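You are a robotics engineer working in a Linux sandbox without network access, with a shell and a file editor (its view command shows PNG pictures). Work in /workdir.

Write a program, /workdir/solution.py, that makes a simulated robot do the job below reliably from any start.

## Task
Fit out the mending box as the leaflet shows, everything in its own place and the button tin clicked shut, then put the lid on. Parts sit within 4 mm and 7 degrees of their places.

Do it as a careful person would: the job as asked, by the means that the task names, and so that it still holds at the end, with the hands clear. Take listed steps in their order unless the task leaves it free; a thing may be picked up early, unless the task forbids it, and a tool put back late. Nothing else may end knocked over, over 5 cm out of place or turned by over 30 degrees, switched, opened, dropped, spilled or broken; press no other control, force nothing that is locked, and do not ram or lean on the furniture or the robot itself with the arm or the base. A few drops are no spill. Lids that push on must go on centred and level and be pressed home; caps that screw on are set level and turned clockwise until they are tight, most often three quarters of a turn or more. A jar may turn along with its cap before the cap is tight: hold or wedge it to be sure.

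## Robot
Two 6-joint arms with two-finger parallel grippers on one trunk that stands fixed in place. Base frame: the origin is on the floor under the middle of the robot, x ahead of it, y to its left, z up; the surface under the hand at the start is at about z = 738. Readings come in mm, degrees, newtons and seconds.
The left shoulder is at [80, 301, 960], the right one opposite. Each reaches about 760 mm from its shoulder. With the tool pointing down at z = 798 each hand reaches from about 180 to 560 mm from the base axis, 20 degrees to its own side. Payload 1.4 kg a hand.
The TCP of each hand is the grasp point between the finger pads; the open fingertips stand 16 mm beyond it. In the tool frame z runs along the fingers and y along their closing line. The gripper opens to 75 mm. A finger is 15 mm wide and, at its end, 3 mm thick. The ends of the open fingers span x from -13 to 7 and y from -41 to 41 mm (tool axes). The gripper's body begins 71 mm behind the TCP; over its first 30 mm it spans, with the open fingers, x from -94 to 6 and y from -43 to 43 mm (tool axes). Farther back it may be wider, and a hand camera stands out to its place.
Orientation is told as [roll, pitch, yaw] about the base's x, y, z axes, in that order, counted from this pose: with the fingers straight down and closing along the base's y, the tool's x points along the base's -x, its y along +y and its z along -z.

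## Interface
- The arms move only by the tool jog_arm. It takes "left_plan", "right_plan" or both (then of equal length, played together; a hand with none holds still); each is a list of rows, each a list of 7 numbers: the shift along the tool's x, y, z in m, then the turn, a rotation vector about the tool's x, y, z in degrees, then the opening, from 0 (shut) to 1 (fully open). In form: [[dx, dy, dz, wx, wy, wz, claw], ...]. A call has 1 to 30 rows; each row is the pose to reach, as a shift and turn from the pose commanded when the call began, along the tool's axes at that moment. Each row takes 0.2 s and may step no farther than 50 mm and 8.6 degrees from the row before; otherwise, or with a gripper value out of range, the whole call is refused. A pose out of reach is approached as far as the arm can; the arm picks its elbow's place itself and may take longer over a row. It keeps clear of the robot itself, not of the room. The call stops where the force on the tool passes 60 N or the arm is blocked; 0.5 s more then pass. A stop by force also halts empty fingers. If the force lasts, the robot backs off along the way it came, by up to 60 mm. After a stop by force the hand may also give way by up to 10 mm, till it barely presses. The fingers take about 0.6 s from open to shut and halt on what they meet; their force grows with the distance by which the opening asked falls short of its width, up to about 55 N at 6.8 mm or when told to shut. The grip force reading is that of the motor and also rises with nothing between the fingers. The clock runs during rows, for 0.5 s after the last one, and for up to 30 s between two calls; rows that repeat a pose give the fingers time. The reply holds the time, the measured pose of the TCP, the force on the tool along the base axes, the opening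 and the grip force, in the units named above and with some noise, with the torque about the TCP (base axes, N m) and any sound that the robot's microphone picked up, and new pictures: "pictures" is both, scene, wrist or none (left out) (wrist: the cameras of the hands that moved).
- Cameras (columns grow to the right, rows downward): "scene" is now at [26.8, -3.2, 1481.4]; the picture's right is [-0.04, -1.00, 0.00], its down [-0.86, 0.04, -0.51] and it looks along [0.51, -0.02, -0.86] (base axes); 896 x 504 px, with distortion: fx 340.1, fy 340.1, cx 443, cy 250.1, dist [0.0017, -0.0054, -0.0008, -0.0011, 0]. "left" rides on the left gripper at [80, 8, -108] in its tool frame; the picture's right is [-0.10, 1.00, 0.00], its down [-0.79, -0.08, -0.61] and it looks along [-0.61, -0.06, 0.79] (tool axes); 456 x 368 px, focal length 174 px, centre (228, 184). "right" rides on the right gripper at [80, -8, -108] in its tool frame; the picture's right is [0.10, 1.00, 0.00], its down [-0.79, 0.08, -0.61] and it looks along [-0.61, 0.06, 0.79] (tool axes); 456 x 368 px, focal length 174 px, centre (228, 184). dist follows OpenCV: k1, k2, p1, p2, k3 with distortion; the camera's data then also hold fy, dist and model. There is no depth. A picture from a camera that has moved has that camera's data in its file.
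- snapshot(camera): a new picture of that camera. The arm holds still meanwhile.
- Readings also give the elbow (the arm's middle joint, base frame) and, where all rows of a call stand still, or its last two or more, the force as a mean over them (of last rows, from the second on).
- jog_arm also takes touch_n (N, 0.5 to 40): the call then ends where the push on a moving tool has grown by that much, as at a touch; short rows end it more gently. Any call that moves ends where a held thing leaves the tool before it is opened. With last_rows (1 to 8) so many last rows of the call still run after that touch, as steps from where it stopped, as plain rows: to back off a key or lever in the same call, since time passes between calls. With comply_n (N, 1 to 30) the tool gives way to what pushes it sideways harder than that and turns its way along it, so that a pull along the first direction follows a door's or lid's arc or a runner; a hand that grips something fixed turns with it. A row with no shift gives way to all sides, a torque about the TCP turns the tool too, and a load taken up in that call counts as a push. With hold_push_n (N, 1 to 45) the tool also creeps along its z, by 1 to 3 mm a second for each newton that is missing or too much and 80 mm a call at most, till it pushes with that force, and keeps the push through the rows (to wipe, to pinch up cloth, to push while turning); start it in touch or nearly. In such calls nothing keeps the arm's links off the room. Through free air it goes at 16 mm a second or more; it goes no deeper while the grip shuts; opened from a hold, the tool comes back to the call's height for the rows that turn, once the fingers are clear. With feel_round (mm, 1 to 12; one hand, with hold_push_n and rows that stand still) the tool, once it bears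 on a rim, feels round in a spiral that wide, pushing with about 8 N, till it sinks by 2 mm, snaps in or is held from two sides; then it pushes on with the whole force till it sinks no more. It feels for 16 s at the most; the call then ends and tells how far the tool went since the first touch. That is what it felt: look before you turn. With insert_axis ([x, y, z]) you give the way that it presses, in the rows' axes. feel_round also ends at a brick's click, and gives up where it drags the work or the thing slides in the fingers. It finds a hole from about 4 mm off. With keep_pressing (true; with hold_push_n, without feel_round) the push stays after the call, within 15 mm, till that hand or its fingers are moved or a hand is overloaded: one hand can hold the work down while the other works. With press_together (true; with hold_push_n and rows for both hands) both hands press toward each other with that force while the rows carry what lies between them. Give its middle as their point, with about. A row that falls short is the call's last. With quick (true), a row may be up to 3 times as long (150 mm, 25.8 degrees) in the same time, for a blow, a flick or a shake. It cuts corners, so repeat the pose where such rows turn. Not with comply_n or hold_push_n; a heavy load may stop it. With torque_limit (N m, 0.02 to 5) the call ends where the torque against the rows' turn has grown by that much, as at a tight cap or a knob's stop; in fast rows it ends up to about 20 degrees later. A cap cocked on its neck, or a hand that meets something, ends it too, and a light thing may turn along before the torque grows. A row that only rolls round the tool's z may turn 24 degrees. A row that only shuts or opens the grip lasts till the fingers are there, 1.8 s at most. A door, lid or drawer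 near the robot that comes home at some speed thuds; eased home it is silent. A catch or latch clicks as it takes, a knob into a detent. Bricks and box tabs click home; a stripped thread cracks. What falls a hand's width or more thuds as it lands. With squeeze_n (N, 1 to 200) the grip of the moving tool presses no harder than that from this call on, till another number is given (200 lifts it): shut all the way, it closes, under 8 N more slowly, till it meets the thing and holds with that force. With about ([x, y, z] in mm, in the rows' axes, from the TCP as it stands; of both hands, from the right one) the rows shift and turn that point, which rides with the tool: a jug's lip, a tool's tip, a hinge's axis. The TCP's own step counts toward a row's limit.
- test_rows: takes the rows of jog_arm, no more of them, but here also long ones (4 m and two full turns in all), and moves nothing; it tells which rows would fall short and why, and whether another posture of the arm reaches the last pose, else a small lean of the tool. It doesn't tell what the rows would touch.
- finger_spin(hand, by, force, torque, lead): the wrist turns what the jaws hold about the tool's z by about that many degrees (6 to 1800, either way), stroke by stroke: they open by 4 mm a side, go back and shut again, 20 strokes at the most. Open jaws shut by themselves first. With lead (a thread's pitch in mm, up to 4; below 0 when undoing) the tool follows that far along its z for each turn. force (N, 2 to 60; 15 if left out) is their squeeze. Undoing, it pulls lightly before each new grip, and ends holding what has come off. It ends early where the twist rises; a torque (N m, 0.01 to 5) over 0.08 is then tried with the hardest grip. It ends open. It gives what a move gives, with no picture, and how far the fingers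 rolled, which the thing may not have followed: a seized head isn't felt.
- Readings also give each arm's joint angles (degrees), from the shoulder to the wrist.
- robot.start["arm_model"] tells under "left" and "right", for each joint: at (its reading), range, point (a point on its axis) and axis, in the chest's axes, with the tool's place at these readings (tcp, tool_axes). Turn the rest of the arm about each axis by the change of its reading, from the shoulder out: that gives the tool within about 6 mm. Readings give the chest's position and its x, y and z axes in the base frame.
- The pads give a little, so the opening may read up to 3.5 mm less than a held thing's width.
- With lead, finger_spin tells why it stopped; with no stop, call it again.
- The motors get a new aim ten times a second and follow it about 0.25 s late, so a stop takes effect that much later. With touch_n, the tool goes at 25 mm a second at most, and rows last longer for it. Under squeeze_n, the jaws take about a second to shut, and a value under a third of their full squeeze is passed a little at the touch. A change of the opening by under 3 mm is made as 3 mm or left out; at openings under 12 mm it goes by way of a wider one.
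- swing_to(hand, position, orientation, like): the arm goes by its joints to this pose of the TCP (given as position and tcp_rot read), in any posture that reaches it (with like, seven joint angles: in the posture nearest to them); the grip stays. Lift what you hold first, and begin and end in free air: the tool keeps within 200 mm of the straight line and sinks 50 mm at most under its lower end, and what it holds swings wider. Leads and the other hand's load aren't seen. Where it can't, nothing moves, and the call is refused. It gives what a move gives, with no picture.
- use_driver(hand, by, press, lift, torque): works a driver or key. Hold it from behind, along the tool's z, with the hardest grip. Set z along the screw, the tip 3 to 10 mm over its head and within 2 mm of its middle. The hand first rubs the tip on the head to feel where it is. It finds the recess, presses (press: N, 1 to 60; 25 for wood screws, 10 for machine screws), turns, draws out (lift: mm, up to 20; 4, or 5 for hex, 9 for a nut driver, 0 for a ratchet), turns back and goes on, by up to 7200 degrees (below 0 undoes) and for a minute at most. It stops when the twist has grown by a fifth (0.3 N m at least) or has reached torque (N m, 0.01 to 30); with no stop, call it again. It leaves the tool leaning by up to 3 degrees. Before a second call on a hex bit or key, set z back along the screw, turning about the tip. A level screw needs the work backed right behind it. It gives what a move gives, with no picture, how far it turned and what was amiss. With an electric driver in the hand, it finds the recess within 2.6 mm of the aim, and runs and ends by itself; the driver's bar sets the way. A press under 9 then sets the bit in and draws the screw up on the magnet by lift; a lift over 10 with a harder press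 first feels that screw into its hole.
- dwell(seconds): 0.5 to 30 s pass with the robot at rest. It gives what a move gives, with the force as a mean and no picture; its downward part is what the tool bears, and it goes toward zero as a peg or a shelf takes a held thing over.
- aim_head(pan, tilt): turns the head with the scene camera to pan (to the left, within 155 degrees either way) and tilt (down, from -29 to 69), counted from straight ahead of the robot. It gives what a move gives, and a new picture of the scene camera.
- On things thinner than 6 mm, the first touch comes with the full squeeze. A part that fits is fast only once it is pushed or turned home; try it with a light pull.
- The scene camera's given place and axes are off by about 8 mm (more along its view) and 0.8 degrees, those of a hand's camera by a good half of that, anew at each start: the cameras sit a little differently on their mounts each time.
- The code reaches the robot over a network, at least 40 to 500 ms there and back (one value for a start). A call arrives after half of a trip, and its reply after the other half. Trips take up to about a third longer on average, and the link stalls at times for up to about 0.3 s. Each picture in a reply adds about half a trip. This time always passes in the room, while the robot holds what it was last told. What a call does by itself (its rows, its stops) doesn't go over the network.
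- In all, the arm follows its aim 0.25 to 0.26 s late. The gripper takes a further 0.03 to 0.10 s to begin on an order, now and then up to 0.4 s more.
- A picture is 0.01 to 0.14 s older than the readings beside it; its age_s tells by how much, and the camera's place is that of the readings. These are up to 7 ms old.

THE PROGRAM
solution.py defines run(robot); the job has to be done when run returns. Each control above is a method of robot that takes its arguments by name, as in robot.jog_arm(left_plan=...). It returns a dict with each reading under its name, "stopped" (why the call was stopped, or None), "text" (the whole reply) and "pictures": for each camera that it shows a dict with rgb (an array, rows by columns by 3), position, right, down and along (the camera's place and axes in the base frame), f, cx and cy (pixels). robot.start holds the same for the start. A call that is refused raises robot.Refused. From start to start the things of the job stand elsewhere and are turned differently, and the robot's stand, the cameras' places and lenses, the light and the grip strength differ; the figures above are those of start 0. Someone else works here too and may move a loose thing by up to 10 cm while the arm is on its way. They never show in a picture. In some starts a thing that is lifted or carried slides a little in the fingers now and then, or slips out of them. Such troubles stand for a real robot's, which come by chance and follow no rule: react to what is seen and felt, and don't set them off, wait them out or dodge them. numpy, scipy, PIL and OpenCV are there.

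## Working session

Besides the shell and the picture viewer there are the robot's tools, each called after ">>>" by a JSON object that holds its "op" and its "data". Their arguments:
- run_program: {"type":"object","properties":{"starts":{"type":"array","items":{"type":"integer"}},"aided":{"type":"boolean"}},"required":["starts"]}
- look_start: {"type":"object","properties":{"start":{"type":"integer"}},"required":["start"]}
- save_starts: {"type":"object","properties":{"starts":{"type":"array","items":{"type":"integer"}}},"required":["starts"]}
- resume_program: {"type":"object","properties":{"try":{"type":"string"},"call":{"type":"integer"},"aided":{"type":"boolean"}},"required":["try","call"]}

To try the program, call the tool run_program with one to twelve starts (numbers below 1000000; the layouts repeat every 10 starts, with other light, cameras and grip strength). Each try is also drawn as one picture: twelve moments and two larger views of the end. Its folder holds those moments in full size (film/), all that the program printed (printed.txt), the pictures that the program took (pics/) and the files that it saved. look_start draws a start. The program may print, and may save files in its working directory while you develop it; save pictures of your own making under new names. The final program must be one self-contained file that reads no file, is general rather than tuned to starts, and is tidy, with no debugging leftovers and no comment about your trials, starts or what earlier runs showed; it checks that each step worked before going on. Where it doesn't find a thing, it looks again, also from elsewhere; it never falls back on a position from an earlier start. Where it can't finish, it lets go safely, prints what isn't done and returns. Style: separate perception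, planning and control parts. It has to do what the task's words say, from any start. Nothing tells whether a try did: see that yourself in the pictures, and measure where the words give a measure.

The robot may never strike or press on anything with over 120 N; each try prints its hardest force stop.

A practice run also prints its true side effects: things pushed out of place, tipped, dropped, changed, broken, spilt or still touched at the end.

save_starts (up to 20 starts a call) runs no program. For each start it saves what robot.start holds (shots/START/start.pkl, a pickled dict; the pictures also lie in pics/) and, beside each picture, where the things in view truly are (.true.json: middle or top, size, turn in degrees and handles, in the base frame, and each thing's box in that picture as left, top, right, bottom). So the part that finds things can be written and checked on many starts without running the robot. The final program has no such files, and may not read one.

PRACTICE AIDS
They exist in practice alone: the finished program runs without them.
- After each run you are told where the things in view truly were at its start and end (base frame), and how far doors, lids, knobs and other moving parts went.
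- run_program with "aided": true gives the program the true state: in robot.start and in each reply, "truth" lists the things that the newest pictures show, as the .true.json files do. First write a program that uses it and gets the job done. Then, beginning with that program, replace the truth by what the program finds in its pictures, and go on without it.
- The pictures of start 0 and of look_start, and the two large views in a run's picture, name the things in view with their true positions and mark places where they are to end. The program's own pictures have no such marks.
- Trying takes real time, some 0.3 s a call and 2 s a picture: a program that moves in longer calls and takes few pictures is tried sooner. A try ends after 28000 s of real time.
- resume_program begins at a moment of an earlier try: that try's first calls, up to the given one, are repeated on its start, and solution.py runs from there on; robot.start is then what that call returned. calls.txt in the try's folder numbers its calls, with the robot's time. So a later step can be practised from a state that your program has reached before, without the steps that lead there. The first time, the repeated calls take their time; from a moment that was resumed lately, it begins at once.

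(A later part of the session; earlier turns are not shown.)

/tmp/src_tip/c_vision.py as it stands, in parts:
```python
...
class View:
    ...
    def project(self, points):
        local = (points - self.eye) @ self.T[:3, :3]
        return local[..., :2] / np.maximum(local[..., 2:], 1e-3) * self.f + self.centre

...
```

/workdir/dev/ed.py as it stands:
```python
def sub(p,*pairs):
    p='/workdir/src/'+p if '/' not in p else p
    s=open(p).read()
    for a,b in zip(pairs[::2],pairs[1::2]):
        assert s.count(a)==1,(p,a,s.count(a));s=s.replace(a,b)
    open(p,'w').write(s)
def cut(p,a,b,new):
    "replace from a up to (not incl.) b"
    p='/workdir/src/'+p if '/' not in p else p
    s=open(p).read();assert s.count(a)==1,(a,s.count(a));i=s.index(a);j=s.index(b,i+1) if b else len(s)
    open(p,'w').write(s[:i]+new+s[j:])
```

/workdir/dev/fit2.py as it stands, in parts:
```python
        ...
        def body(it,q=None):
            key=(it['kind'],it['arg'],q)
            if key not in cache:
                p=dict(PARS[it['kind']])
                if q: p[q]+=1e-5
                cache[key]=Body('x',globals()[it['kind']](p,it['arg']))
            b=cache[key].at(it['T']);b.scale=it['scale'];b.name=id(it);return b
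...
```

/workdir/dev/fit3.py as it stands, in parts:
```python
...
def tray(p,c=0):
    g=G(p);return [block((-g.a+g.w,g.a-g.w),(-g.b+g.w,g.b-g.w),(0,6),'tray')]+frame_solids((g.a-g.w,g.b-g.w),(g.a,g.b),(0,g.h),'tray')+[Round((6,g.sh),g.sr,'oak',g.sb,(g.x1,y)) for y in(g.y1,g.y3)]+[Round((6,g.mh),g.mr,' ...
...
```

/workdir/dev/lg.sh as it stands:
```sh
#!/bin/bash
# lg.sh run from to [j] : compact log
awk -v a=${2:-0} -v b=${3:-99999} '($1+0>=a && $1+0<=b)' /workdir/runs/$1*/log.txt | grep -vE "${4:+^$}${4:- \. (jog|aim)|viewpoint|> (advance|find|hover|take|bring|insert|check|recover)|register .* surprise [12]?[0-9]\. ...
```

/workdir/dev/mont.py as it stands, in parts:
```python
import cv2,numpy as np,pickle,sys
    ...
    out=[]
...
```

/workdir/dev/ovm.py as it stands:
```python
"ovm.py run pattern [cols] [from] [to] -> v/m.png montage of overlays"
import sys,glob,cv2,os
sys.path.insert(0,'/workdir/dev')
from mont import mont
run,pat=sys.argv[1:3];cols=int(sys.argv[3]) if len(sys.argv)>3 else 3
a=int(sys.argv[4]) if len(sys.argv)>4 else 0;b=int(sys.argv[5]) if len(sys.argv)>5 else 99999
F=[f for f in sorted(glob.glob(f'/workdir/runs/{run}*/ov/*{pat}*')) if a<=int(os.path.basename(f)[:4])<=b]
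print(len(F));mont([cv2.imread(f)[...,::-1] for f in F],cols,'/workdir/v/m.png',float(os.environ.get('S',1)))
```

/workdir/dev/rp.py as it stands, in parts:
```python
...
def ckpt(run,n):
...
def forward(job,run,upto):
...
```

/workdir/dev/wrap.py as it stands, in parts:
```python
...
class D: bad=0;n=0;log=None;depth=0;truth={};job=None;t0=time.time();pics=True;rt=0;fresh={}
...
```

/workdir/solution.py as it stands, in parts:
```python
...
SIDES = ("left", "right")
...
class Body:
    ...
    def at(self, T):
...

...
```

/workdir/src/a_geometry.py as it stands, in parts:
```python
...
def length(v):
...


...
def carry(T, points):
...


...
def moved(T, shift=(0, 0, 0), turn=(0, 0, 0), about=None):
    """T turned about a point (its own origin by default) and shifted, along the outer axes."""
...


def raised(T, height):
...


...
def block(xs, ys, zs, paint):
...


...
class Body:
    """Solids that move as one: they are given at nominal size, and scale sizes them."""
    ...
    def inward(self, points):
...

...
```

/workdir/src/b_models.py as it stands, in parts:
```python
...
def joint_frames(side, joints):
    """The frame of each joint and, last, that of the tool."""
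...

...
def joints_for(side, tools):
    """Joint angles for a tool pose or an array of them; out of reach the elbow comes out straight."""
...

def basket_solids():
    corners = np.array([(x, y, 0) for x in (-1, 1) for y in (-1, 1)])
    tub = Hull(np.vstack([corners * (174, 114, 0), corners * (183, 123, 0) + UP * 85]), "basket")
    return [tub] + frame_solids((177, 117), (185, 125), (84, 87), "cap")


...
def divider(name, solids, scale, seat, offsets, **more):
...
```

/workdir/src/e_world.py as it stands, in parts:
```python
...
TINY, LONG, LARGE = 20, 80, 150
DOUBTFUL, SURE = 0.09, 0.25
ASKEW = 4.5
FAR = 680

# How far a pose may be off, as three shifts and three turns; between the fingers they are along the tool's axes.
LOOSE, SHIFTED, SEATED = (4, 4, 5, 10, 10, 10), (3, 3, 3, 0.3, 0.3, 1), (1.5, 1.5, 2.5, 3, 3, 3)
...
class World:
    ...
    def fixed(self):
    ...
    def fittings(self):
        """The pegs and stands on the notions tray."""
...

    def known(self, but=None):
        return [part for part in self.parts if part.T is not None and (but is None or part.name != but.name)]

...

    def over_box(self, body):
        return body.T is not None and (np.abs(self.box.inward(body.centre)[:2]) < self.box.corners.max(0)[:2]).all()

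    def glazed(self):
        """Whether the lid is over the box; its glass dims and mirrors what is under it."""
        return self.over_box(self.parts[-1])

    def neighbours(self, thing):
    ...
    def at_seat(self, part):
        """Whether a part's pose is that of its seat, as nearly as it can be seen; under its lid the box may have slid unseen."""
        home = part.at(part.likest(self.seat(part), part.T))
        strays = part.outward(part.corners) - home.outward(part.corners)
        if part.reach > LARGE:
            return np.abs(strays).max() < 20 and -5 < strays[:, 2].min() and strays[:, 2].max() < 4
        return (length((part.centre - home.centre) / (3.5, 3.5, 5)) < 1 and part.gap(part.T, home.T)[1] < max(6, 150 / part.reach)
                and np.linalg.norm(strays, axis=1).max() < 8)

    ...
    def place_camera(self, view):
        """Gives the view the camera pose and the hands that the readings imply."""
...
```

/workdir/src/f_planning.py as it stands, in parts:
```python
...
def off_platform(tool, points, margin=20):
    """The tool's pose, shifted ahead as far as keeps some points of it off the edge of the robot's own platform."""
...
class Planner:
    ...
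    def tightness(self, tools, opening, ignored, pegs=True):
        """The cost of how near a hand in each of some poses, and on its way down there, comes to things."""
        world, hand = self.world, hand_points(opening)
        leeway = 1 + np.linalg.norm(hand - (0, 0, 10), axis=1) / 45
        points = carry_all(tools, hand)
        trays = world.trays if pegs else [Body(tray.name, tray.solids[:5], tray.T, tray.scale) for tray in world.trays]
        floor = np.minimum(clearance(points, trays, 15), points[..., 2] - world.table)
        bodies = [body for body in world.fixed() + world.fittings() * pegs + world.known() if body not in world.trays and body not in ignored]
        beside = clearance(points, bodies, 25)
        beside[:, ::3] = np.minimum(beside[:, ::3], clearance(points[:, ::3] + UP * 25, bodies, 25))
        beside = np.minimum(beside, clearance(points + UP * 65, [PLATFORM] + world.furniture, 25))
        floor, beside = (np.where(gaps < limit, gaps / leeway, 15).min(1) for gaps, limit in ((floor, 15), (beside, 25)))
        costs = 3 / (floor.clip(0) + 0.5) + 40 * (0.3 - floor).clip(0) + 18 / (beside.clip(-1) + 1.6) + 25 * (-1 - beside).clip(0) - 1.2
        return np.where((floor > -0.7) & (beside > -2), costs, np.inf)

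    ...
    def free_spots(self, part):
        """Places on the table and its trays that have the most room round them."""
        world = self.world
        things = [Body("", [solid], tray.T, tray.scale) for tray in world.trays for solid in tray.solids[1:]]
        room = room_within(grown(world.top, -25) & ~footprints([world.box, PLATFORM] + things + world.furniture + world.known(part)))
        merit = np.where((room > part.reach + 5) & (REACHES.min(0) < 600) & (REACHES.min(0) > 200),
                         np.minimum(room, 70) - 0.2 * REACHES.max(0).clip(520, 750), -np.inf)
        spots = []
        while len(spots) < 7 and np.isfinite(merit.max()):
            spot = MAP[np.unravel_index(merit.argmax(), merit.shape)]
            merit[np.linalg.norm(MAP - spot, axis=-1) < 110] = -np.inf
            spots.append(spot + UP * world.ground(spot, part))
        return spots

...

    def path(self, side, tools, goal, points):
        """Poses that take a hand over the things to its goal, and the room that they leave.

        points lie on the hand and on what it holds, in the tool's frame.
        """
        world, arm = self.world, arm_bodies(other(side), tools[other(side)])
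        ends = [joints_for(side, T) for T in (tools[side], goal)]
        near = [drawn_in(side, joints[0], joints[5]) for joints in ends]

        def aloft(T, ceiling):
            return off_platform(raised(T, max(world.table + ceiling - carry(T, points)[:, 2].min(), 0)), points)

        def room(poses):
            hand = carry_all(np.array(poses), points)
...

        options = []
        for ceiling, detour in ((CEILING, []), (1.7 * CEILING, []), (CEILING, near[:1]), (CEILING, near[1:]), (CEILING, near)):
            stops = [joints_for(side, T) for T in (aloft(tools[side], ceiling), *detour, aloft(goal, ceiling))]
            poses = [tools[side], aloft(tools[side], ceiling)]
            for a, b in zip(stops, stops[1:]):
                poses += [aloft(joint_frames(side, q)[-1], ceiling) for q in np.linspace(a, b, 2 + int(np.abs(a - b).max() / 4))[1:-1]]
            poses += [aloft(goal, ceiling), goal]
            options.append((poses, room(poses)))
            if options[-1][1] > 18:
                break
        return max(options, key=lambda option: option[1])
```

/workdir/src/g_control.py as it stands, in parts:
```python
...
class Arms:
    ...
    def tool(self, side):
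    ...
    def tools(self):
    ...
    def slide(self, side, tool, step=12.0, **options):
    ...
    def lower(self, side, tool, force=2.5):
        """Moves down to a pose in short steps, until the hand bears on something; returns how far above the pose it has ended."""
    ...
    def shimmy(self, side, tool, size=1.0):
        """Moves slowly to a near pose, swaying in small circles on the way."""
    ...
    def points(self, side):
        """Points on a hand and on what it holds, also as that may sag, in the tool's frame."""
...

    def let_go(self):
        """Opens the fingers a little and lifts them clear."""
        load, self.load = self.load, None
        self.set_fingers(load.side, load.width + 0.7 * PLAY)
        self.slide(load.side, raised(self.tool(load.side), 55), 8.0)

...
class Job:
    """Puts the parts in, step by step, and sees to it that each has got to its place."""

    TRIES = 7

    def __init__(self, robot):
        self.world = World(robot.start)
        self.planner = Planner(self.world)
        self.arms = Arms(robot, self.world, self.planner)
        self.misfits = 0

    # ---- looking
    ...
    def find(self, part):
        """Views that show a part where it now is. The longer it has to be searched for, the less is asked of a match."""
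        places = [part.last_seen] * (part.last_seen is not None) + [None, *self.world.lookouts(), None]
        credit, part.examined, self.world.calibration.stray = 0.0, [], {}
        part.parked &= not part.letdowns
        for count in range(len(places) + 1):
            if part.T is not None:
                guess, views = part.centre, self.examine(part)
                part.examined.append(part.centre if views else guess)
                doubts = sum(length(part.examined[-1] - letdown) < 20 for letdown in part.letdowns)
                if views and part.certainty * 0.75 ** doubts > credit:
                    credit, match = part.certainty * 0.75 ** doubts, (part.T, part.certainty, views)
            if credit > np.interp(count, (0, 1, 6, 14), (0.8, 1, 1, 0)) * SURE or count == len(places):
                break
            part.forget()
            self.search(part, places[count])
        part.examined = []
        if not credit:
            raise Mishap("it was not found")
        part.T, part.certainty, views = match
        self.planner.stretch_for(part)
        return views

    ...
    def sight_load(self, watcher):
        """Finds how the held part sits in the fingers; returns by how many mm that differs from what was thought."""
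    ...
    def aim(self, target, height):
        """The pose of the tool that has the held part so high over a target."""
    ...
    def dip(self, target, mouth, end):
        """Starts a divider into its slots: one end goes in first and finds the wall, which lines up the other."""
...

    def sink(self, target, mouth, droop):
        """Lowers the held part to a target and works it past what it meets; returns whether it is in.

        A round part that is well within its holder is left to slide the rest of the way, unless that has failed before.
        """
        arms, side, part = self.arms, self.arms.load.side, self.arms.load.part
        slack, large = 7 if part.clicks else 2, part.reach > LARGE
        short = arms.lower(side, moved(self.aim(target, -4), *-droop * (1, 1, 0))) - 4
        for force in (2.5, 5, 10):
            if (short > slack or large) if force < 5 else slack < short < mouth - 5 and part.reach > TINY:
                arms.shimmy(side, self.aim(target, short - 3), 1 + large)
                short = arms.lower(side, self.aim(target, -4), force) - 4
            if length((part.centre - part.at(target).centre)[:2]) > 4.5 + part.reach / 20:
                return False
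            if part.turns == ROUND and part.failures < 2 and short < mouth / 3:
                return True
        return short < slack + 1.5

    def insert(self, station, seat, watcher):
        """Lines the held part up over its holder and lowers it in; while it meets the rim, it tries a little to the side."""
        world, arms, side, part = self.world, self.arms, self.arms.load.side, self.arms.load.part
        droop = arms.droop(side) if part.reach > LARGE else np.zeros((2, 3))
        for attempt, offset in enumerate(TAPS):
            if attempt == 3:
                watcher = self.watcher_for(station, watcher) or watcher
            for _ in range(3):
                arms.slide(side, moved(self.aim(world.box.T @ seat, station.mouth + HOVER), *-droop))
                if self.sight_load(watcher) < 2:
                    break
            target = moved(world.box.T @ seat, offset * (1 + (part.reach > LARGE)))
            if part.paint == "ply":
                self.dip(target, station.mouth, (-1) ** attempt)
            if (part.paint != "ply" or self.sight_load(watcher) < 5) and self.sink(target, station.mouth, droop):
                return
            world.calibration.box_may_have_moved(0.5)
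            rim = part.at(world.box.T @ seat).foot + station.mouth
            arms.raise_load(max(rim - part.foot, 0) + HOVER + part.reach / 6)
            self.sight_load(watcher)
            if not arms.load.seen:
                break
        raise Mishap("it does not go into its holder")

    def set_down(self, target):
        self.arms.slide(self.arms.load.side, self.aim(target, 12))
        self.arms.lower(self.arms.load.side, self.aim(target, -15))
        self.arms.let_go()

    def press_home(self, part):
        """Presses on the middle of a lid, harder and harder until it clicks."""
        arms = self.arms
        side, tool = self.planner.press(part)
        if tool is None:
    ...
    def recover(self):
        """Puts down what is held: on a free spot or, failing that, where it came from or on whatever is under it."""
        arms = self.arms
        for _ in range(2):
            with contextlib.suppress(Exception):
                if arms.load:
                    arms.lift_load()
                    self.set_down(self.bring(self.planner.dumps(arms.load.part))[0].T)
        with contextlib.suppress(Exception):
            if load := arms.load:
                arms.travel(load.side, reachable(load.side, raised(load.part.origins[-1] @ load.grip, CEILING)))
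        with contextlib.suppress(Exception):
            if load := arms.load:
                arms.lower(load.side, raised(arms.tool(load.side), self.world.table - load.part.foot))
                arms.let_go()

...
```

```bash
cd /workdir && for d in runs/047_* runs/048_start49 runs/051_*; do n=$(grep -n "in_hand box lid" $d/log.txt | head -1 | cut -d: -f1); [ -z "$n" ] && continue; echo "$d $(tail -n +$n $d/log.txt | grep -E "droop|lower |sink |check_seat box|> press" | sed -E 's/^ *[0-9]+ +[0-9]+s +//; s/\[[0-9.]+s\]//; s/check_seat box lid/CS/; s/\] \[.*terr/] terr/; s/  +/ /g; s/> press_home/P/' | tr '\n' ' ' | cut -c1-330)"; done
```

```text
runs/047_start39 droop [-1.8 -2.7 -2.9 -0.4 0.8 0.1]  lower 10.2  lower 3.0  sink True [ 2.4 -1. 0.1]  P lower 10.0  lower 10.1  CS True off [-0.7 0.9 -2.9 -0.1 -0.1 0. ] terr [ 4.2 2.6 -5.8]  
runs/047_start40 droop [-1. -0.6 -1.2 -0.4 0.1 -0.1]  lower 3.0  lower 1.9  sink True [-0.3 2.7 -2. ]  P lower 9.8  lower 10.0  CS True off [ 1.1 -0.4 -2.1 -0.3 0.2 -0.4] terr [ 0.5 -0.7 -3.6]  
runs/047_start41 droop [-1.3 -3.1 -4. -1.1 0.6 -0.4]  lower 2.3  lower 2.0  sink True [-0.4 0.6 -1.7]  P lower 12.3  lower 10.3  CS True off [ 3.2 -1.7 -3.2 -0.2 0.2 -0.4] terr [ 6.6 0.5 -5.6]  
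runs/047_start42 droop [-1.8 -2.2 -2.7 -0.7 0.2 0.1]  lower 3.6  lower 2.6  sink True [ 0.7 3.8 -1.1]  P lower 11.9  lower 10.3  CS True off [ 1.9 -0.1 -1.8 -0. 0.2 -0.1] terr [-0. -1.4 -2.9]  
runs/047_start43 lower 20.4  lower -0.1  lower -0.9  droop [-0.9 -0.8 -3.2 -0.2 0.4 -0.1]  lower 2.8  lower 1.8  sink True [ 0.4 1.8 -2.3]  P lower 10.7  lower 9.5  CS True off [-0. 1.6 -3.3 -0.1 0.1 0.1] terr [-0. 2.9 -3.4]  
runs/047_start46 droop [-0.5 0.3 -0.1 0.2 0.1 0. ]  lower 2.3  lower 1.5  sink True [ 1.3 -0.1 -1.6]  P lower 11.6  lower 11.2  CS True off [ 0.2 1.5 -2.2 -0.3 0.3 -0.4] terr [ 2.8 1.8 -3.7]  
runs/047_start47 droop [-0.2 -0.5 -2.1 -0.5 0.3 -0. ]  lower 2.4  lower 2.5  sink True [ 0.5 1.6 -1.5]  P lower 11.6  lower 10.8  CS True off [ 0.2 0.9 -2.4 -0.1 0.1 -0.3] terr [ 2.1 0.8 -6.2]  
runs/047_start48 droop [ 0.6 -1.3 -0.7 -0.2 0. 0. ]  lower 2.9  lower 1.9  sink True [-0.3 0.9 -2. ]  P lower 8.6  lower 9.7  CS True off [ 1.6 1.4 -3.2 -0.1 0.2 0.1] terr [ 1.4 1. -3.6]  
runs/047_start49 droop [ 0.5 -13.3 -7.7 -3.3 0.5 -1.2]  lower 21.6  lower 20.3  sink False [ 8.9 6.3 16.9]  lower 10.6  lower 9.5  sink False [ 6.2 29.4 7.3]  lower 12.9  lower 10.2  sink False [10.2 23.2 9.9]  lower 16.8  lower 14.3  sink False [ 6.4 16.7 13.2]  lower 16.2  lower 17.0  sink False [ 5.8 14.5 15.3]  lower 15.6  lower 15.4  sink F
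runs/048_start49 droop [-6.5 -3.6 -7.7 -1.1 1.9 0.4]  lower 2.5  lower 1.0  sink True [8. 2.3 0.7]  P lower 10.9  lower 10.3  CS True off [ 3. 3.2 -0.7 -0.2 -0.3 0.2] terr [-3.3 0. -3.9]  
runs/051_start34 droop [-0.9 -2.2 -3.4 -0.9 0.1 -0.2]  lower 4.9  lower 3.3  sink True [-0.3 2.5 -0.8]  P lower 8.2  lower 9.9  CS True off [-0. -0.4 -4. -0. 0.3 0.1] terr [-3.4 -2.4 -4.8]  
runs/051_start37 droop [-1. -3.6 -2.3 -0.7 0.5 -0.3]  lower 2.0  lower 1.8  sink True [ 0.2 1.7 -1.4]  P lower 10.8  lower 9.8  CS True off [ 1. 0.3 -3.2 -0. 0.2 0.2] terr [ 2.3 1. -6. ]  
runs/051_start45 lower 14.1  lower -0.5  lower 13.8  lower 0.8  lower 11.9  lower 0.3  lower 15.3  lower -0.0  droop [ 0.1 -0.9 -0.7 -0.4 -0. 0.3]  lower 2.3  lower 2.2  sink True [ 0. 0.3 -1.4]  P lower 13.2  lower 12.3  CS True off [ 0.3 0.6 -1.2 -0.3 0.1 -0.6] terr [11.3 1.6 -2.8]  
runs/051_start49 droop [ -7.3 -4. -10.4 -1.6 2.1 0.6]  lower 10.5  lower 7.1  sink True [6.3 1.1 5. ]  P lower 14.4  lower 13.6  CS False off [ 3.8 0.3 1.9 -0.5 1.1 -0.6] terr [ 1.2 -0.6 -5.4]  CS False off [ 5.4 -1.1 3.3 -0.9 1. 0. ] terr [ 2.7 -1.7 -3.9]  CS False off [ 7.2 0.6 1.9 -0.6 1.3 -0.7] terr [ 4.8 -0.2 -5.4]  CS False off [ 5.4 -1.5 
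runs/051_start50 droop [-1.7 -2.9 -4.5 -1.1 0.6 -0.2]  lower 5.4  lower 3.8  sink True [-0.4 2.3 -0.8]  P lower 10.7  lower 10.3  CS True off [ 0.8 -0.5 -2.5 -0.2 0.2 0.1] terr [ 0.4 -1.5 -3.1]  
runs/051_start51 droop [-3.7 -3.9 -5.3 -1.5 1. -0.4]  lower 3.4  lower 2.3  sink True [ 1.1 3. -0.1]  P lower 11.7  lower 11.2  CS True off [ 2.3 -0.8 -2.7 -0.1 0.2 -0.2] terr [ 1.5 -2.4 -4.5]  
runs/051_start52 droop [ 0.6 -3.7 -3.5 -1. 0.2 -0.2]  lower 6.0  lower 2.9  sink True [ 1. 1.5 -0.5]  P lower 9.6  lower 10.3  CS True off [-0.2 -0.3 -2.7 -0.3 0.1 3.6] terr [ 0.1 -2.1 -5. ]  
runs/051_start53 droop [ 1.1 1.2 -0.9 0.4 -0. -0.2]  lower 2.2  lower 1.8  sink True [ 0.5 0.9 -1.8]  P lower 11.0  lower 10.4  CS True off [ 0.3 0.9 -2.9 -0.1 0.3 -0. ] terr [-0.3 1.6 -4.7]  
runs/051_start56 droop [-0.9 0.4 -0.3 0.2 0. 0.1]  lower 1.9  lower 2.0  sink True [ 0.5 -0.1 -1.8]  P lower 9.9  lower 10.2  CS True off [ 1.1 0.9 -1.9 -0.1 0.3 -0.3] terr [ 4. 1.1 -2.9]  
```

```bash
cd /workdir && cat > /tmp/r2.py <<'E'
exec(open('/workdir/dev/rp.py').read())
D.log=open('/dev/null','w')
run='051_start58'
job=ckpt(run,613);w=job.world
V=forward(job,run,683)
ims=[]
for n in sorted(V):
    for v in V[n]:
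        if n>650 and v.camera=='right':
            w.place_camera(v)
            im=cv2.resize(np.clip(v.rgb*1.3,0,255).astype(np.uint8),None,fx=1.5,fy=1.5)
            for p in w.parts[:3]:
                T=p.origins[0];half=p.corners[:,0].max()
                for x in np.arange(-130,131,10):
                    if abs(x)<half:
                        q=v.project(carry(T,np.array([x,0,0.])*p.scale))*1.5
                        if np.abs(q).max()<3000: cv2.circle(im,tuple(int(a) for a in q),2 if x%50 else 3,(255,0,0) if x%50 else (0,255,255),-1)
            ims.append(im)
print(len(ims),[ (p.origins[0][2,3]-w.table) for p in w.parts[:3]])
ims=ims[:4]
cv2.imwrite('v/m.png',np.vstack([np.hstack(ims[:2]),np.hstack(ims[2:4])])[...,::-1])
E
python /tmp/r2.py
```

```text
8 [np.float64(5.950864779542258), np.float64(5.964204123050649), np.float64(7.083154055825844)]
```

View /workdir/v/m.png

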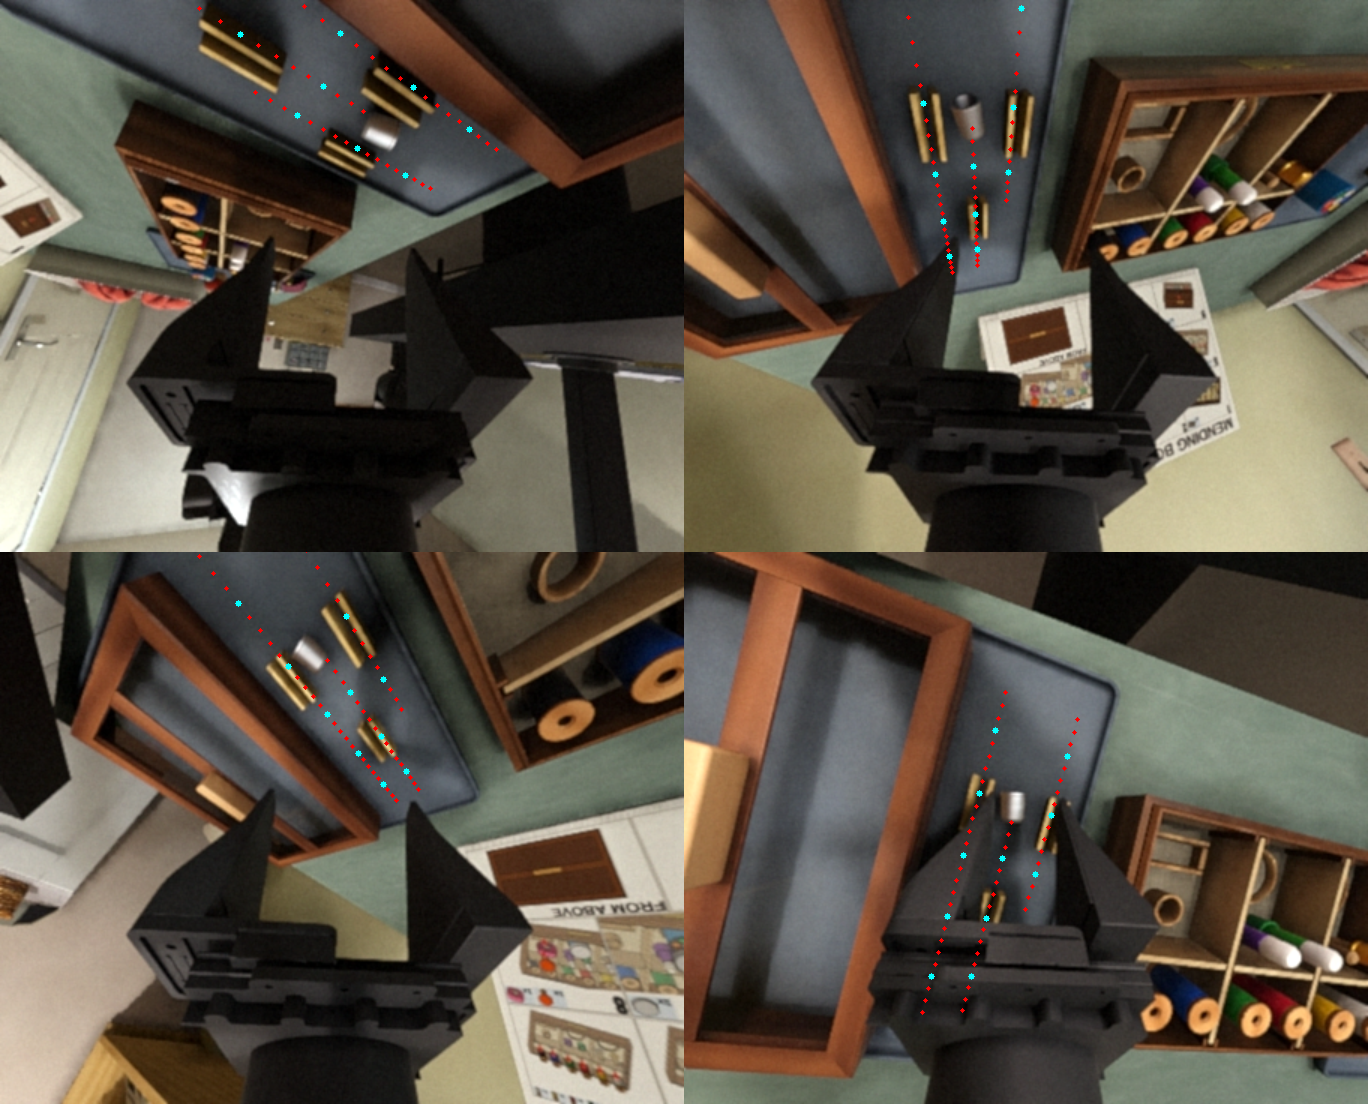

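```bash
cd /workdir && grep -n "CEILING" src/*.py && cat > /tmp/e1.py <<'E'
import sys;sys.path.insert(0,'/workdir/dev')
from ed import *
print(open('/workdir/dev/ed.py').read())
E
python /tmp/e1.py; grep -n "def footprints" -A8 src/*.py
```

```text
src/f_planning.py:7:CEILING = 88.0
src/f_planning.py:271:        feasible = ((world.calibration.room(side, poses) > 4) & (points[..., 2].min(1) > world.table + CEILING + margin - 18)
src/f_planning.py:320:        for ceiling, detour in ((CEILING, []), (1.7 * CEILING, []), (CEILING, near[:1]), (CEILING, near[1:]), (CEILING, near)):
src/g_control.py:163:        self.raise_load(max(self.world.table + CEILING + self.load.sag - self.load.part.foot, 10) + 4)
src/g_control.py:467:            arms.travel(load.side, raised(tool, max(self.world.table + CEILING - load.part.at(station.T).foot, station.mouth + 15) + load.sag))
src/g_control.py:614:                arms.travel(load.side, reachable(load.side, raised(load.part.origins[-1] @ load.grip, CEILING)))
def sub(p,*pairs):
    p='/workdir/src/'+p if '/' not in p else p
    s=open(p).read()
    for a,b in zip(pairs[::2],pairs[1::2]):
        assert s.count(a)==1,(p,a,s.count(a));s=s.replace(a,b)
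    open(p,'w').write(s)
def cut(p,a,b,new):
    "replace from a up to (not incl.) b"
    p='/workdir/src/'+p if '/' not in p else p
    s=open(p).read();assert s.count(a)==1,(a,s.count(a));i=s.index(a);j=s.index(b,i+1) if b else len(s)
    open(p,'w').write(s[:i]+new+s[j:])

src/c_vision2.py:109:def footprints(bodies):
src/c_vision2.py-110-    return covered(body.outward(body.corners) for body in bodies)
src/c_vision2.py-111-
src/c_vision2.py-112-
src/c_vision2.py-113-class Spotter:
src/c_vision2.py-114-    """Finds things in one view by their colours, where the backdrop does not explain the picture."""
src/c_vision2.py-115-
src/c_vision2.py-116-    def __init__(self, view, backdrop, level, top):
src/c_vision2.py-117-        self.view, self.backdrop = view, backdrop
```

```bash
cd /workdir && cat > /tmp/e1.py <<'E'
import sys;sys.path.insert(0,'/workdir/dev')
from ed import *
sub('b_models.py','''def basket_solids():''','''def rack_solids(divider):
    """The room taken by the rails that hold a divider up."""
    return [block(np.array([-0.6, 0.6]) * divider.corners[:, 0].max(), (-7, 7), (0, 14), "ply")]


def basket_solids():''')
sub('e_world.py','''FAR = 680
''','''FAR = 680
CEILING = 88.0
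''','''    def known(self, but=None):''','''    def racks(self):
        """The rails out of which dividers have been taken."""
        return [Body("rack", rack_solids(part), part.origins[0], part.scale) for part in self.parts if part.paint == "ply" and part.origins]

    def known(self, but=None):''',
'''    def over_box(self, body):
        return body.T is not None and (np.abs(self.box.inward(body.centre)[:2]) < self.box.corners.max(0)[:2]).all()
''','''    def over_box(self, part):
        """Whether a part is in or over the box, or was last seen there."""
        place = part.last_seen if part.T is None else part.centre
        return place is not None and (np.abs(self.box.inward(place)[:2]) < self.box.corners.max(0)[:2]).all()
''','''        return self.over_box(self.parts[-1])
''','''        return any(map(self.over_box, self.parts[-1:]))

    def ceiling(self):
        """The height above which a hand is clear of the parts; on the box, the lid's handle stands higher than all others."""
        return self.table + CEILING + 40 * self.glazed()
''','''-5 < strays[:, 2].min() and strays[:, 2].max() < 4''','''-8 < strays[:, 2].min() and strays[:, 2].max() < 3''')
sub('f_planning.py','''CEILING = 88.0
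''','','''world.table + CEILING + margin - 18''','''world.ceiling() + margin - 18''',
'''        bodies = [body for body in world.fixed() + world.fittings() * pegs + world.known() if body not in world.trays and body not in ignored]
''','''        bodies = [body for body in world.fixed() + world.fittings() * pegs + world.racks() + world.known()
                  if body not in world.trays and body not in ignored]
''','''for tray in world.trays for solid in tray.solids[1:]]
''','''for tray in world.trays for solid in tray.solids[1:]] + world.racks()
''','''    def path(self, side, tools, goal, points):''','''    def aloft(self, tool, points, spare=0.0):
        """The pose over a given one at which some points of the tool are above all parts, with so many mm to spare."""
        return off_platform(raised(tool, max(self.world.ceiling() + spare - carry(tool, points)[:, 2].min(), 0)), points)

    def path(self, side, tools, goal, points):''','''        def aloft(T, ceiling):
            return off_platform(raised(T, max(world.table + ceiling - carry(T, points)[:, 2].min(), 0)), points)

''','')
cut('f_planning.py','''        for ceiling, detour in (''','''            options.append((poses, room(poses)))''','''        for spare, detour in ((0, []), (60, []), (0, near[:1]), (0, near[1:]), (0, near)):
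            first, last = (self.aloft(T, points, spare) for T in (tools[side], goal))
            stops, poses = [joints_for(side, T) for T in (first, *detour, last)], [tools[side], first]
            for a, b in zip(stops, stops[1:]):
                way = np.linspace(a, b, 2 + int(np.abs(a - b).max() / 4))[1:-1]
                poses += [self.aloft(joint_frames(side, joints)[-1], points, spare) for joints in way]
            poses += [last, goal]
''')
sub('g_control.py','''    def let_go(self):''','''    def lift_hand(self, side):
        """Raises an empty hand above all parts, with its fingers as they are."""
        self.slide(side, self.planner.aloft(self.tool(side), self.points(side)), 8.0)

    def let_go(self):''',
'''        """Puts down what is held: on a free spot or, failing that, where it came from or on whatever is under it."""''',
'''        """Puts down what is held, on a free spot or else where it came from or on whatever is under it, and lifts the hands."""''',
'''                arms.let_go()

    # ---- the job as a whole''','''                arms.let_go()
        for side in SIDES:
            with contextlib.suppress(Exception):
                arms.lift_hand(side)

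    # ---- the job as a whole''',
'''TRIES = 7''','''TRIES = 10''',
'''(0.8, 1, 1, 0)) * SURE or count''','''(0.8, 1, 1, 0)) * SURE / (1 + (part.reach > LARGE)) or count''',
'''    def sink(self, target, mouth, droop):''','''    def settle(self, target, droop):
        """Lowers the box's lid and sways it more and more widely until it is down all round; returns whether it is."""
        arms, side, part = self.arms, self.arms.load.side, self.arms.load.part
        short = arms.lower(side, moved(self.aim(target, -4), *-droop * (1, 1, 0))) - 4
        for sway in (2, 3, 4):
            arms.shimmy(side, self.aim(target, short - 3), sway)
            short = arms.lower(side, self.aim(target, -4)) - 4
            if length((part.centre - part.at(target).centre)[:2]) > 13 or short > 2 * part.mouth:
                return False
            if short < 1.3:
                return True
        return short < 2.5

    def sink(self, target, mouth):''',
'''        slack, large = 7 if part.clicks else 2, part.reach > LARGE
        short = arms.lower(side, moved(self.aim(target, -4), *-droop * (1, 1, 0))) - 4
        for force in (2.5, 5, 10):
            if (short > slack or large) if force < 5 else slack < short < mouth - 5 and part.reach > TINY:
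                arms.shimmy(side, self.aim(target, short - 3), 1 + large)
''','''        slack, short = 7 if part.clicks else 2, arms.lower(side, self.aim(target, -4)) - 4
        for force in (2.5, 5, 10):
            if short > slack and (force < 5 or short < mouth - 5 and part.reach > TINY):
                arms.shimmy(side, self.aim(target, short - 3))
''',
'''            if part.paint == "ply":
                self.dip(target, station.mouth, (-1) ** attempt)
            if (part.paint != "ply" or self.sight_load(watcher) < 5) and self.sink(target, station.mouth, droop):
                return
''','''            if part.paint == "ply":
                self.dip(target, station.mouth, (-1) ** attempt)
                entered = self.sight_load(watcher) < 5 and self.sink(target, station.mouth)
            else:
                entered = self.settle(target, droop) if part.reach > LARGE else self.sink(target, station.mouth)
            if entered:
                return
''')
E
python /tmp/e1.py && python dev/build.py bad=7 maxt=9000 && for s in 45 51 37 56; do echo == $s; dev/mis.sh 051 | grep -A4 "051_start$s" | head -0; done; X="path|register|search_for|viewpoint" W=170 dev/lg.sh 051_start45 620 665; X="path|register|search_for|viewpoint" W=170 dev/lg.sh 051_start45 845 880
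```

```text
3052 lines
== 45
== 51
== 37
== 56
622 seen_through 0.00 agr 0.73
622 check_seat green needle case True off [-0.5 1.1 -0.3 1.2 1.1 -0] [492.5 -95.5 784.2] tilt 2 cert 0.43 terr [11.5 4.5 -1.8]
622 ATTEMPT silver thimble 0 real 1997 cpu 299
629 scrutinise silver thimble [399.7 93.7 758.6] tilt 0 cert 0.52 terr [7.7 3.7 -2.4]
629 pick silver thimble cost 6.1 left [397 98 772] tilt 22 width 19 stations 1
633 review silver thimble True [402.3 93.7 759.3] tilt 0 cert 0.65 terr [10.3 3.7 -1.7]
641 lower 1.9
642 review silver thimble True [400.7 92.9 759.4] tilt 0 cert 0.54 terr [8.7 2.9 -1.6]
644 lower 1.5
647 put cost 2.2 [499 -44 807] tilt 22 onward 0.0 tilt 0
650 in_hand silver thimble agr 0.42 moved(tool) [2.9 -0.7 1.8 -0 0 0] off seat [-0.6 -0.2 46.9 -0.3 -0.4 -0.5]  [16.8 -2.8 -1.9]
652 in_hand silver thimble agr 0.41 moved(tool) [-0.7 0.1 1.3 -0 0 0] off seat [2.3 -1.9 25.5 -0.1 0.2 0.1]  [18.6 -2.3 -4.3]
656 lower 18.7
659 lower 18.4
659 sink False [0.6 -1.2 14.5]
661 in_hand NONE
661 MISHAP insert it does not go into its holder
662 put cost 0.5 [459 465 770] tilt 23 onward 0.0 tilt 0
849 lower 0.3
850 review darning mushroom True [490.8 237.3 782.2] tilt 0 cert 0.46
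851 lower -0.3
854 put cost 2.6 [459 -209 802] tilt 45 onward 0.0 tilt 0
862 in_hand darning mushroom agr 0.75 moved(tool) [-0.4 -0.8 0.1 0.6 -0.2 -0.7] off seat [-1.9 -7.7 76.6 -0.9 0.2 -0.3]  [460.3 -214.3 861] tilt 1 cert 0.46
864 in_hand darning mushroom agr 0.61 moved(tool) [2.2 0.5 -1.9 -0.4 2 0.4] off seat [-2.5 1.9 24.9 1.6 1.4 0.1]  [460 -205.5 809.3] tilt 2 cert 0.46
866 in_hand darning mushroom agr 0.60 moved(tool) [-11.5 -0 9.6 -0.1 -14.6 -0.2] off seat [11.7 -6.8 25 -7.6 -11.9 0.1]  [466.6 -208.8 808.4] tilt 14 cert 0.46
866 MISHAP insert it has shifted in the fingers by more than the arm can make up for
867 put cost 0.7 [572 229 799] tilt 32 onward 0.0 tilt 0
870 in_hand darning mushroom agr 0.85 moved(tool) [8.3 -0.4 -6.2 0.4 12.2 -0.3] off seat [104.2 435.3 79.7 0.8 12.1 -3.6] own-only 0 [572.8 228.4 863.4] tilt 12 cert 0.46
870 put cost 0.9 [341 -28 768] tilt 31 onward 0.0 tilt 75
873 in_hand darning mushroom agr 0.89 moved(tool) [0.9 -0.4 -1 0.3 -0.6 -0.2] off seat [-89.9 214.3 89 54.1 -50.5 -2.4] own-only 0 [351.1 -15.8 849.6] tilt 74 cert 0.46
873 > set_down
878 lower 15.3
880 ATTEMPT tape measure 0 real 2616 cpu 351
```

```bash
cd /workdir && X="path|register|search_for|viewpoint" W=170 dev/lg.sh 051_start37 295 316; X="path|register|search_for|viewpoint" W=170 dev/lg.sh 051_start37 415 470; echo; X="path|register|search_for|viewpoint" W=170 dev/lg.sh 051_start51 485 530;  X="path|register|search_for|viewpoint" W=170 dev/lg.sh 051_start51 590 660; echo; X="path|register|search_for|viewpoint" W=170 dev/lg.sh 051_start53 635 700
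```

```text
301 lower 2.3
301 sink True [-0.6 -1.2 -0.8]
304 seen_through 0.06 agr 0.78
304 check_seat green reel True off [-0.1 -0.9 -0 -1.1 -0.1 -0] [563.3 29.7 776.6] tilt 1 cert 0.29 terr [1.3 0.7 -1.4]
304 ATTEMPT blue reel 0 real 1203 cpu 171
306 review blue reel True [692.9 247.3 766.7] tilt 0 cert 0.31 terr [0.9 -0.7 -2.3]
306 pick blue reel cost 9.2 left [686 248 792] tilt 38 width 24 stations 1
309 review blue reel True [711.5 259.9 767.6] tilt 0 cert 0.12 terr [19.5 11.9 -1.4]
309 pick blue reel cost 11.0 left [703 262 792] tilt 45 width 24 stations 1
312 review blue reel True [703.6 250.5 768.7] tilt 0 cert 0.14 terr [11.6 2.5 -0.3]
312 pick blue reel cost 10.3 left [696 254 793] tilt 45 width 24 stations 1
315 review blue reel True [690.2 255 773.9] tilt 1 cert 0.12 terr [-1.8 7 4.9]
315 MISHAP hover it keeps moving
315 ATTEMPT yellow reel 0 real 1236 cpu 181
419 lower 2.9
419 sink True [-0.5 -2.8 0.5]
422 seen_through 0.04 agr 0.86
422 check_seat red reel True off [0.1 0 0.1 0.3 -0.3 -0] [573 68.8 776.8] tilt 0 cert 0.28 terr [1 0.8 -1.2]
422 ATTEMPT blue reel 1.0 real 1508 cpu 211
424 review blue reel True [693.7 247.8 766.9] tilt 0 cert 0.39 terr [1.7 -0.2 -2.1]
427 review blue reel True [694.5 248.9 767.3] tilt 0 cert 0.39 terr [2.5 0.9 -1.7]
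427 pick blue reel cost 8.6 left [687 250 793] tilt 37 width 24 stations 1
430 review blue reel True [688.5 257.7 772.8] tilt 0 cert 0.31 terr [-3.5 9.7 3.8]
430 pick blue reel cost 6.7 left [681 259 798] tilt 38 width 24 stations 1
433 review blue reel True [690.8 260.7 781.3] tilt 0 cert 0.28 terr [-1.2 12.7 12.3]
433 pick blue reel cost 6.3 left [685 261 803] tilt 45 width 24 stations 1
436 review blue reel True [694.2 251.9 766.8] tilt 0 cert 0.28 terr [2.2 3.9 -2.2]
436 MISHAP hover it keeps moving
436 ATTEMPT blue reel 2.0 real 1554 cpu 222
438 review blue reel True [693.4 250.6 766.5] tilt 0 cert 0.39 terr [1.4 2.6 -2.5]
441 review blue reel True [693.9 249.6 767.2] tilt 0 cert 0.39 terr [1.9 1.6 -1.8]
444 review blue reel True [693 252.5 768.9] tilt 0 cert 0.38 terr [1 4.5 -0.1]
444 pick blue reel cost 8.6 left [687 252 791] tilt 45 width 24 stations 1
447 review blue reel True [693.5 250.8 767] tilt 0 cert 0.32 terr [1.5 2.8 -2]
455 lower 0.3
456 review blue reel True [692.5 249.9 766.6] tilt 0 cert 0.18 terr [0.5 1.9 -2.4]
457 lower 0.2
460 put cost 4.8 [551 -10 799] tilt 45 onward 0.0 tilt 0
466 in_hand blue reel agr 0.69 moved(tool) [-2.3 -0.3 0.2 0 0 -0] off seat [0.5 -0.6 77.7 -0.1 0 0.3]  [-0.1 -1.4 -2.7]
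468 in_hand blue reel agr 0.67 moved(tool) [0.1 -0.1 -0.2 0 0 -0] off seat [-0.2 0.6 41.9 -0 0.1 0.3]  [0.2 0.7 -2.5]

488 lower 11.5
496 scrutinise silver thimble [385.2 92.1 741.8] tilt 94 cert 0.32 terr [1.2 -0.9 -1.2]
496 pick silver thimble cost 6.6 left [381 88 752] tilt 34 width 18 stations 1
501 review silver thimble True [383.7 93.4 742.9] tilt 94 cert 0.42 terr [-0.3 0.4 -0.1]
508 lower -0.4
509 review silver thimble True [385 91.9 741.8] tilt 94 cert 0.55 terr [1 -1.1 -1.2]
510 lower 0.7
513 put cost 3.9 [528 113 786] tilt 59 onward 0.0 tilt 0
515  dwe 0 {'seconds': 1.5} [396.3, 100.2, 847.2] F [0.1, 0.9, 0.2] w 0.0 
515 MISHAP bring it slipped out of the fingers
515 ATTEMPT green needle case 0 real 1880 cpu 220
517 review green needle case True [509.7 318.8 771.7] tilt 0 cert 0.44 terr [1.7 -1.2 -0.3]
517 review button tin True [565 319.8 762.3] tilt 0 cert 0.14
517 review darning mushroom True [492 365.7 771.6] tilt 0 cert 0.31
517 pick green needle case cost 2.7 left [509 322 797] tilt 23 width 15 stations 1
520 review green needle case True [508.7 319.6 772.3] tilt 0 cert 0.54 terr [0.7 -0.4 0.3]
528 lower -1.0
529 review green needle case True [508.3 319.6 772.4] tilt 0 cert 0.41 terr [0.3 -0.4 0.4]
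530 lower -0.2
595 scrutinise silver thimble [438.2 187.4 741.4] tilt 94 cert 0.26 terr [1.2 -1.6 -1.6]
595 pick silver thimble cost 16.4 left [432 202 753] tilt 49 width 18 stations 1
598 review silver thimble True [438.2 190 743.6] tilt 94 cert 0.10 terr [1.2 1 0.6]
605 lower 1.0
606 review silver thimble True [427.3 192.5 747.7] tilt 94 cert 0.09 terr [-9.7 3.5 4.7]
614 lower -0.2
616 lower -0.3
618 MISHAP take the fingers did not close on it as they should
618 ATTEMPT silver thimble 2.25 real 2119 cpu 250
627 scrutinise silver thimble [443.1 188.1 742.9] tilt 94 cert 0.28 terr [0.1 -2.9 -0.1]
627 pick silver thimble cost 22.3 right [431 186 756] tilt 45 width 21 stations 71 [6.6s]
635 review silver thimble True [442.5 188 743.7] tilt 94 cert 0.41 terr [-0.5 -3 0.7]
643 lower -0.7
644 review silver thimble True [442.6 187.8 744] tilt 94 cert 0.46 terr [-0.4 -3.2 1]
645 lower -3.3
648 put cost 11.8 [384 86 760] tilt 4 onward 11.3 tilt 94
651 in_hand silver thimble agr 0.40 moved(tool) [0.5 -0 0.2 0 0 -0] off seat [-146.7 -13.1 56.8 65.8 -67.1 0.9] own-only 0 [3.8 -2.5 1.6]
651 > set_down
656 lower 16.0

639 lower 2.9
639 sink True [0.3 -0.1 -0.5]
642 seen_through 0.03 agr 0.26
642 check_seat pin cushion True off [-0.5 -0.2 0.7 0 0 -0] [387.1 117.7 779.5] tilt 0 cert 0.37 terr [-0.9 -0.3 -1.5]
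642 ATTEMPT button tin 0 real 1914 cpu 265
646 review button tin True [505.4 281 772.3] tilt 0 cert 0.28
646 review darning mushroom False [446.9 368.6 781.7] tilt 0 cert 0.55
646 pick button tin cost 2.1 left [503 281 791] tilt 15 width 44 stations 1
649 review button tin True [505.6 282.2 771.9] tilt 0 cert 0.25
657 lower 0.9
658 review button tin True [506.2 282.1 771.8] tilt 0 cert 0.26
659 lower -0.5
662 put cost 1.6 [356 33 793] tilt 15 onward 0.0 tilt 0
664  dwe 0 {'seconds': 1.5} [507.7, 279.0, 873.6] F [0.2, -0.4, -0.8] w 8.1 
664 MISHAP bring it slipped out of the fingers
664 ATTEMPT button tin 1.0 real 1942 cpu 268
668 review button tin True [503.4 269.3 771.6] tilt 0 cert 0.23
670 review button tin True [502.8 267.7 772.2] tilt 0 cert 0.27
670 pick button tin cost 2.1 left [501 268 791] tilt 15 width 44 stations 1
673 review button tin True [503.1 268.5 772.2] tilt 0 cert 0.25
681 lower -1.2
682 review button tin True [503.3 267.6 771.8] tilt 0 cert 0.27
683 lower -0.3
686 put cost 1.6 [356 33 794] tilt 15 onward 0.0 tilt 0
690 in_hand button tin agr 0.51 moved(tool) [-0.2 0.5 -1.7 -0 -0 0] off seat [-1.9 -0 78 0.1 0.3 -0.2]  [355.9 32.2 852.8] tilt 0 cert 0.27
692 in_hand NONE
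697 lower 3.3
697 sink True [0.3 0.3 -0.1]
700 seen_through 0.09 agr 0.51
700 check_seat button tin True off [0.8 0.4 1.1 0.2 -0.7 -0] [358.2 32.6 775.9] tilt 1 cert 0.27
700 ATTEMPT tin lid 0 real 2013 cpu 277
```

```bash
cd /workdir && ls runs/051_start37/ov | grep -E "^0*(30[6-9]|31[0-5]|43[0-6])" ; S=0.7 python dev/ovm.py 051_start37 "review" 3 306 316
```

```text
0306_review_blue_reel.jpg
0309_review_blue_reel.jpg
0312_review_blue_reel.jpg
0315_review_blue_reel.jpg
0430_review_blue_reel.jpg
0433_review_blue_reel.jpg
0436_review_blue_reel.jpg
4
```

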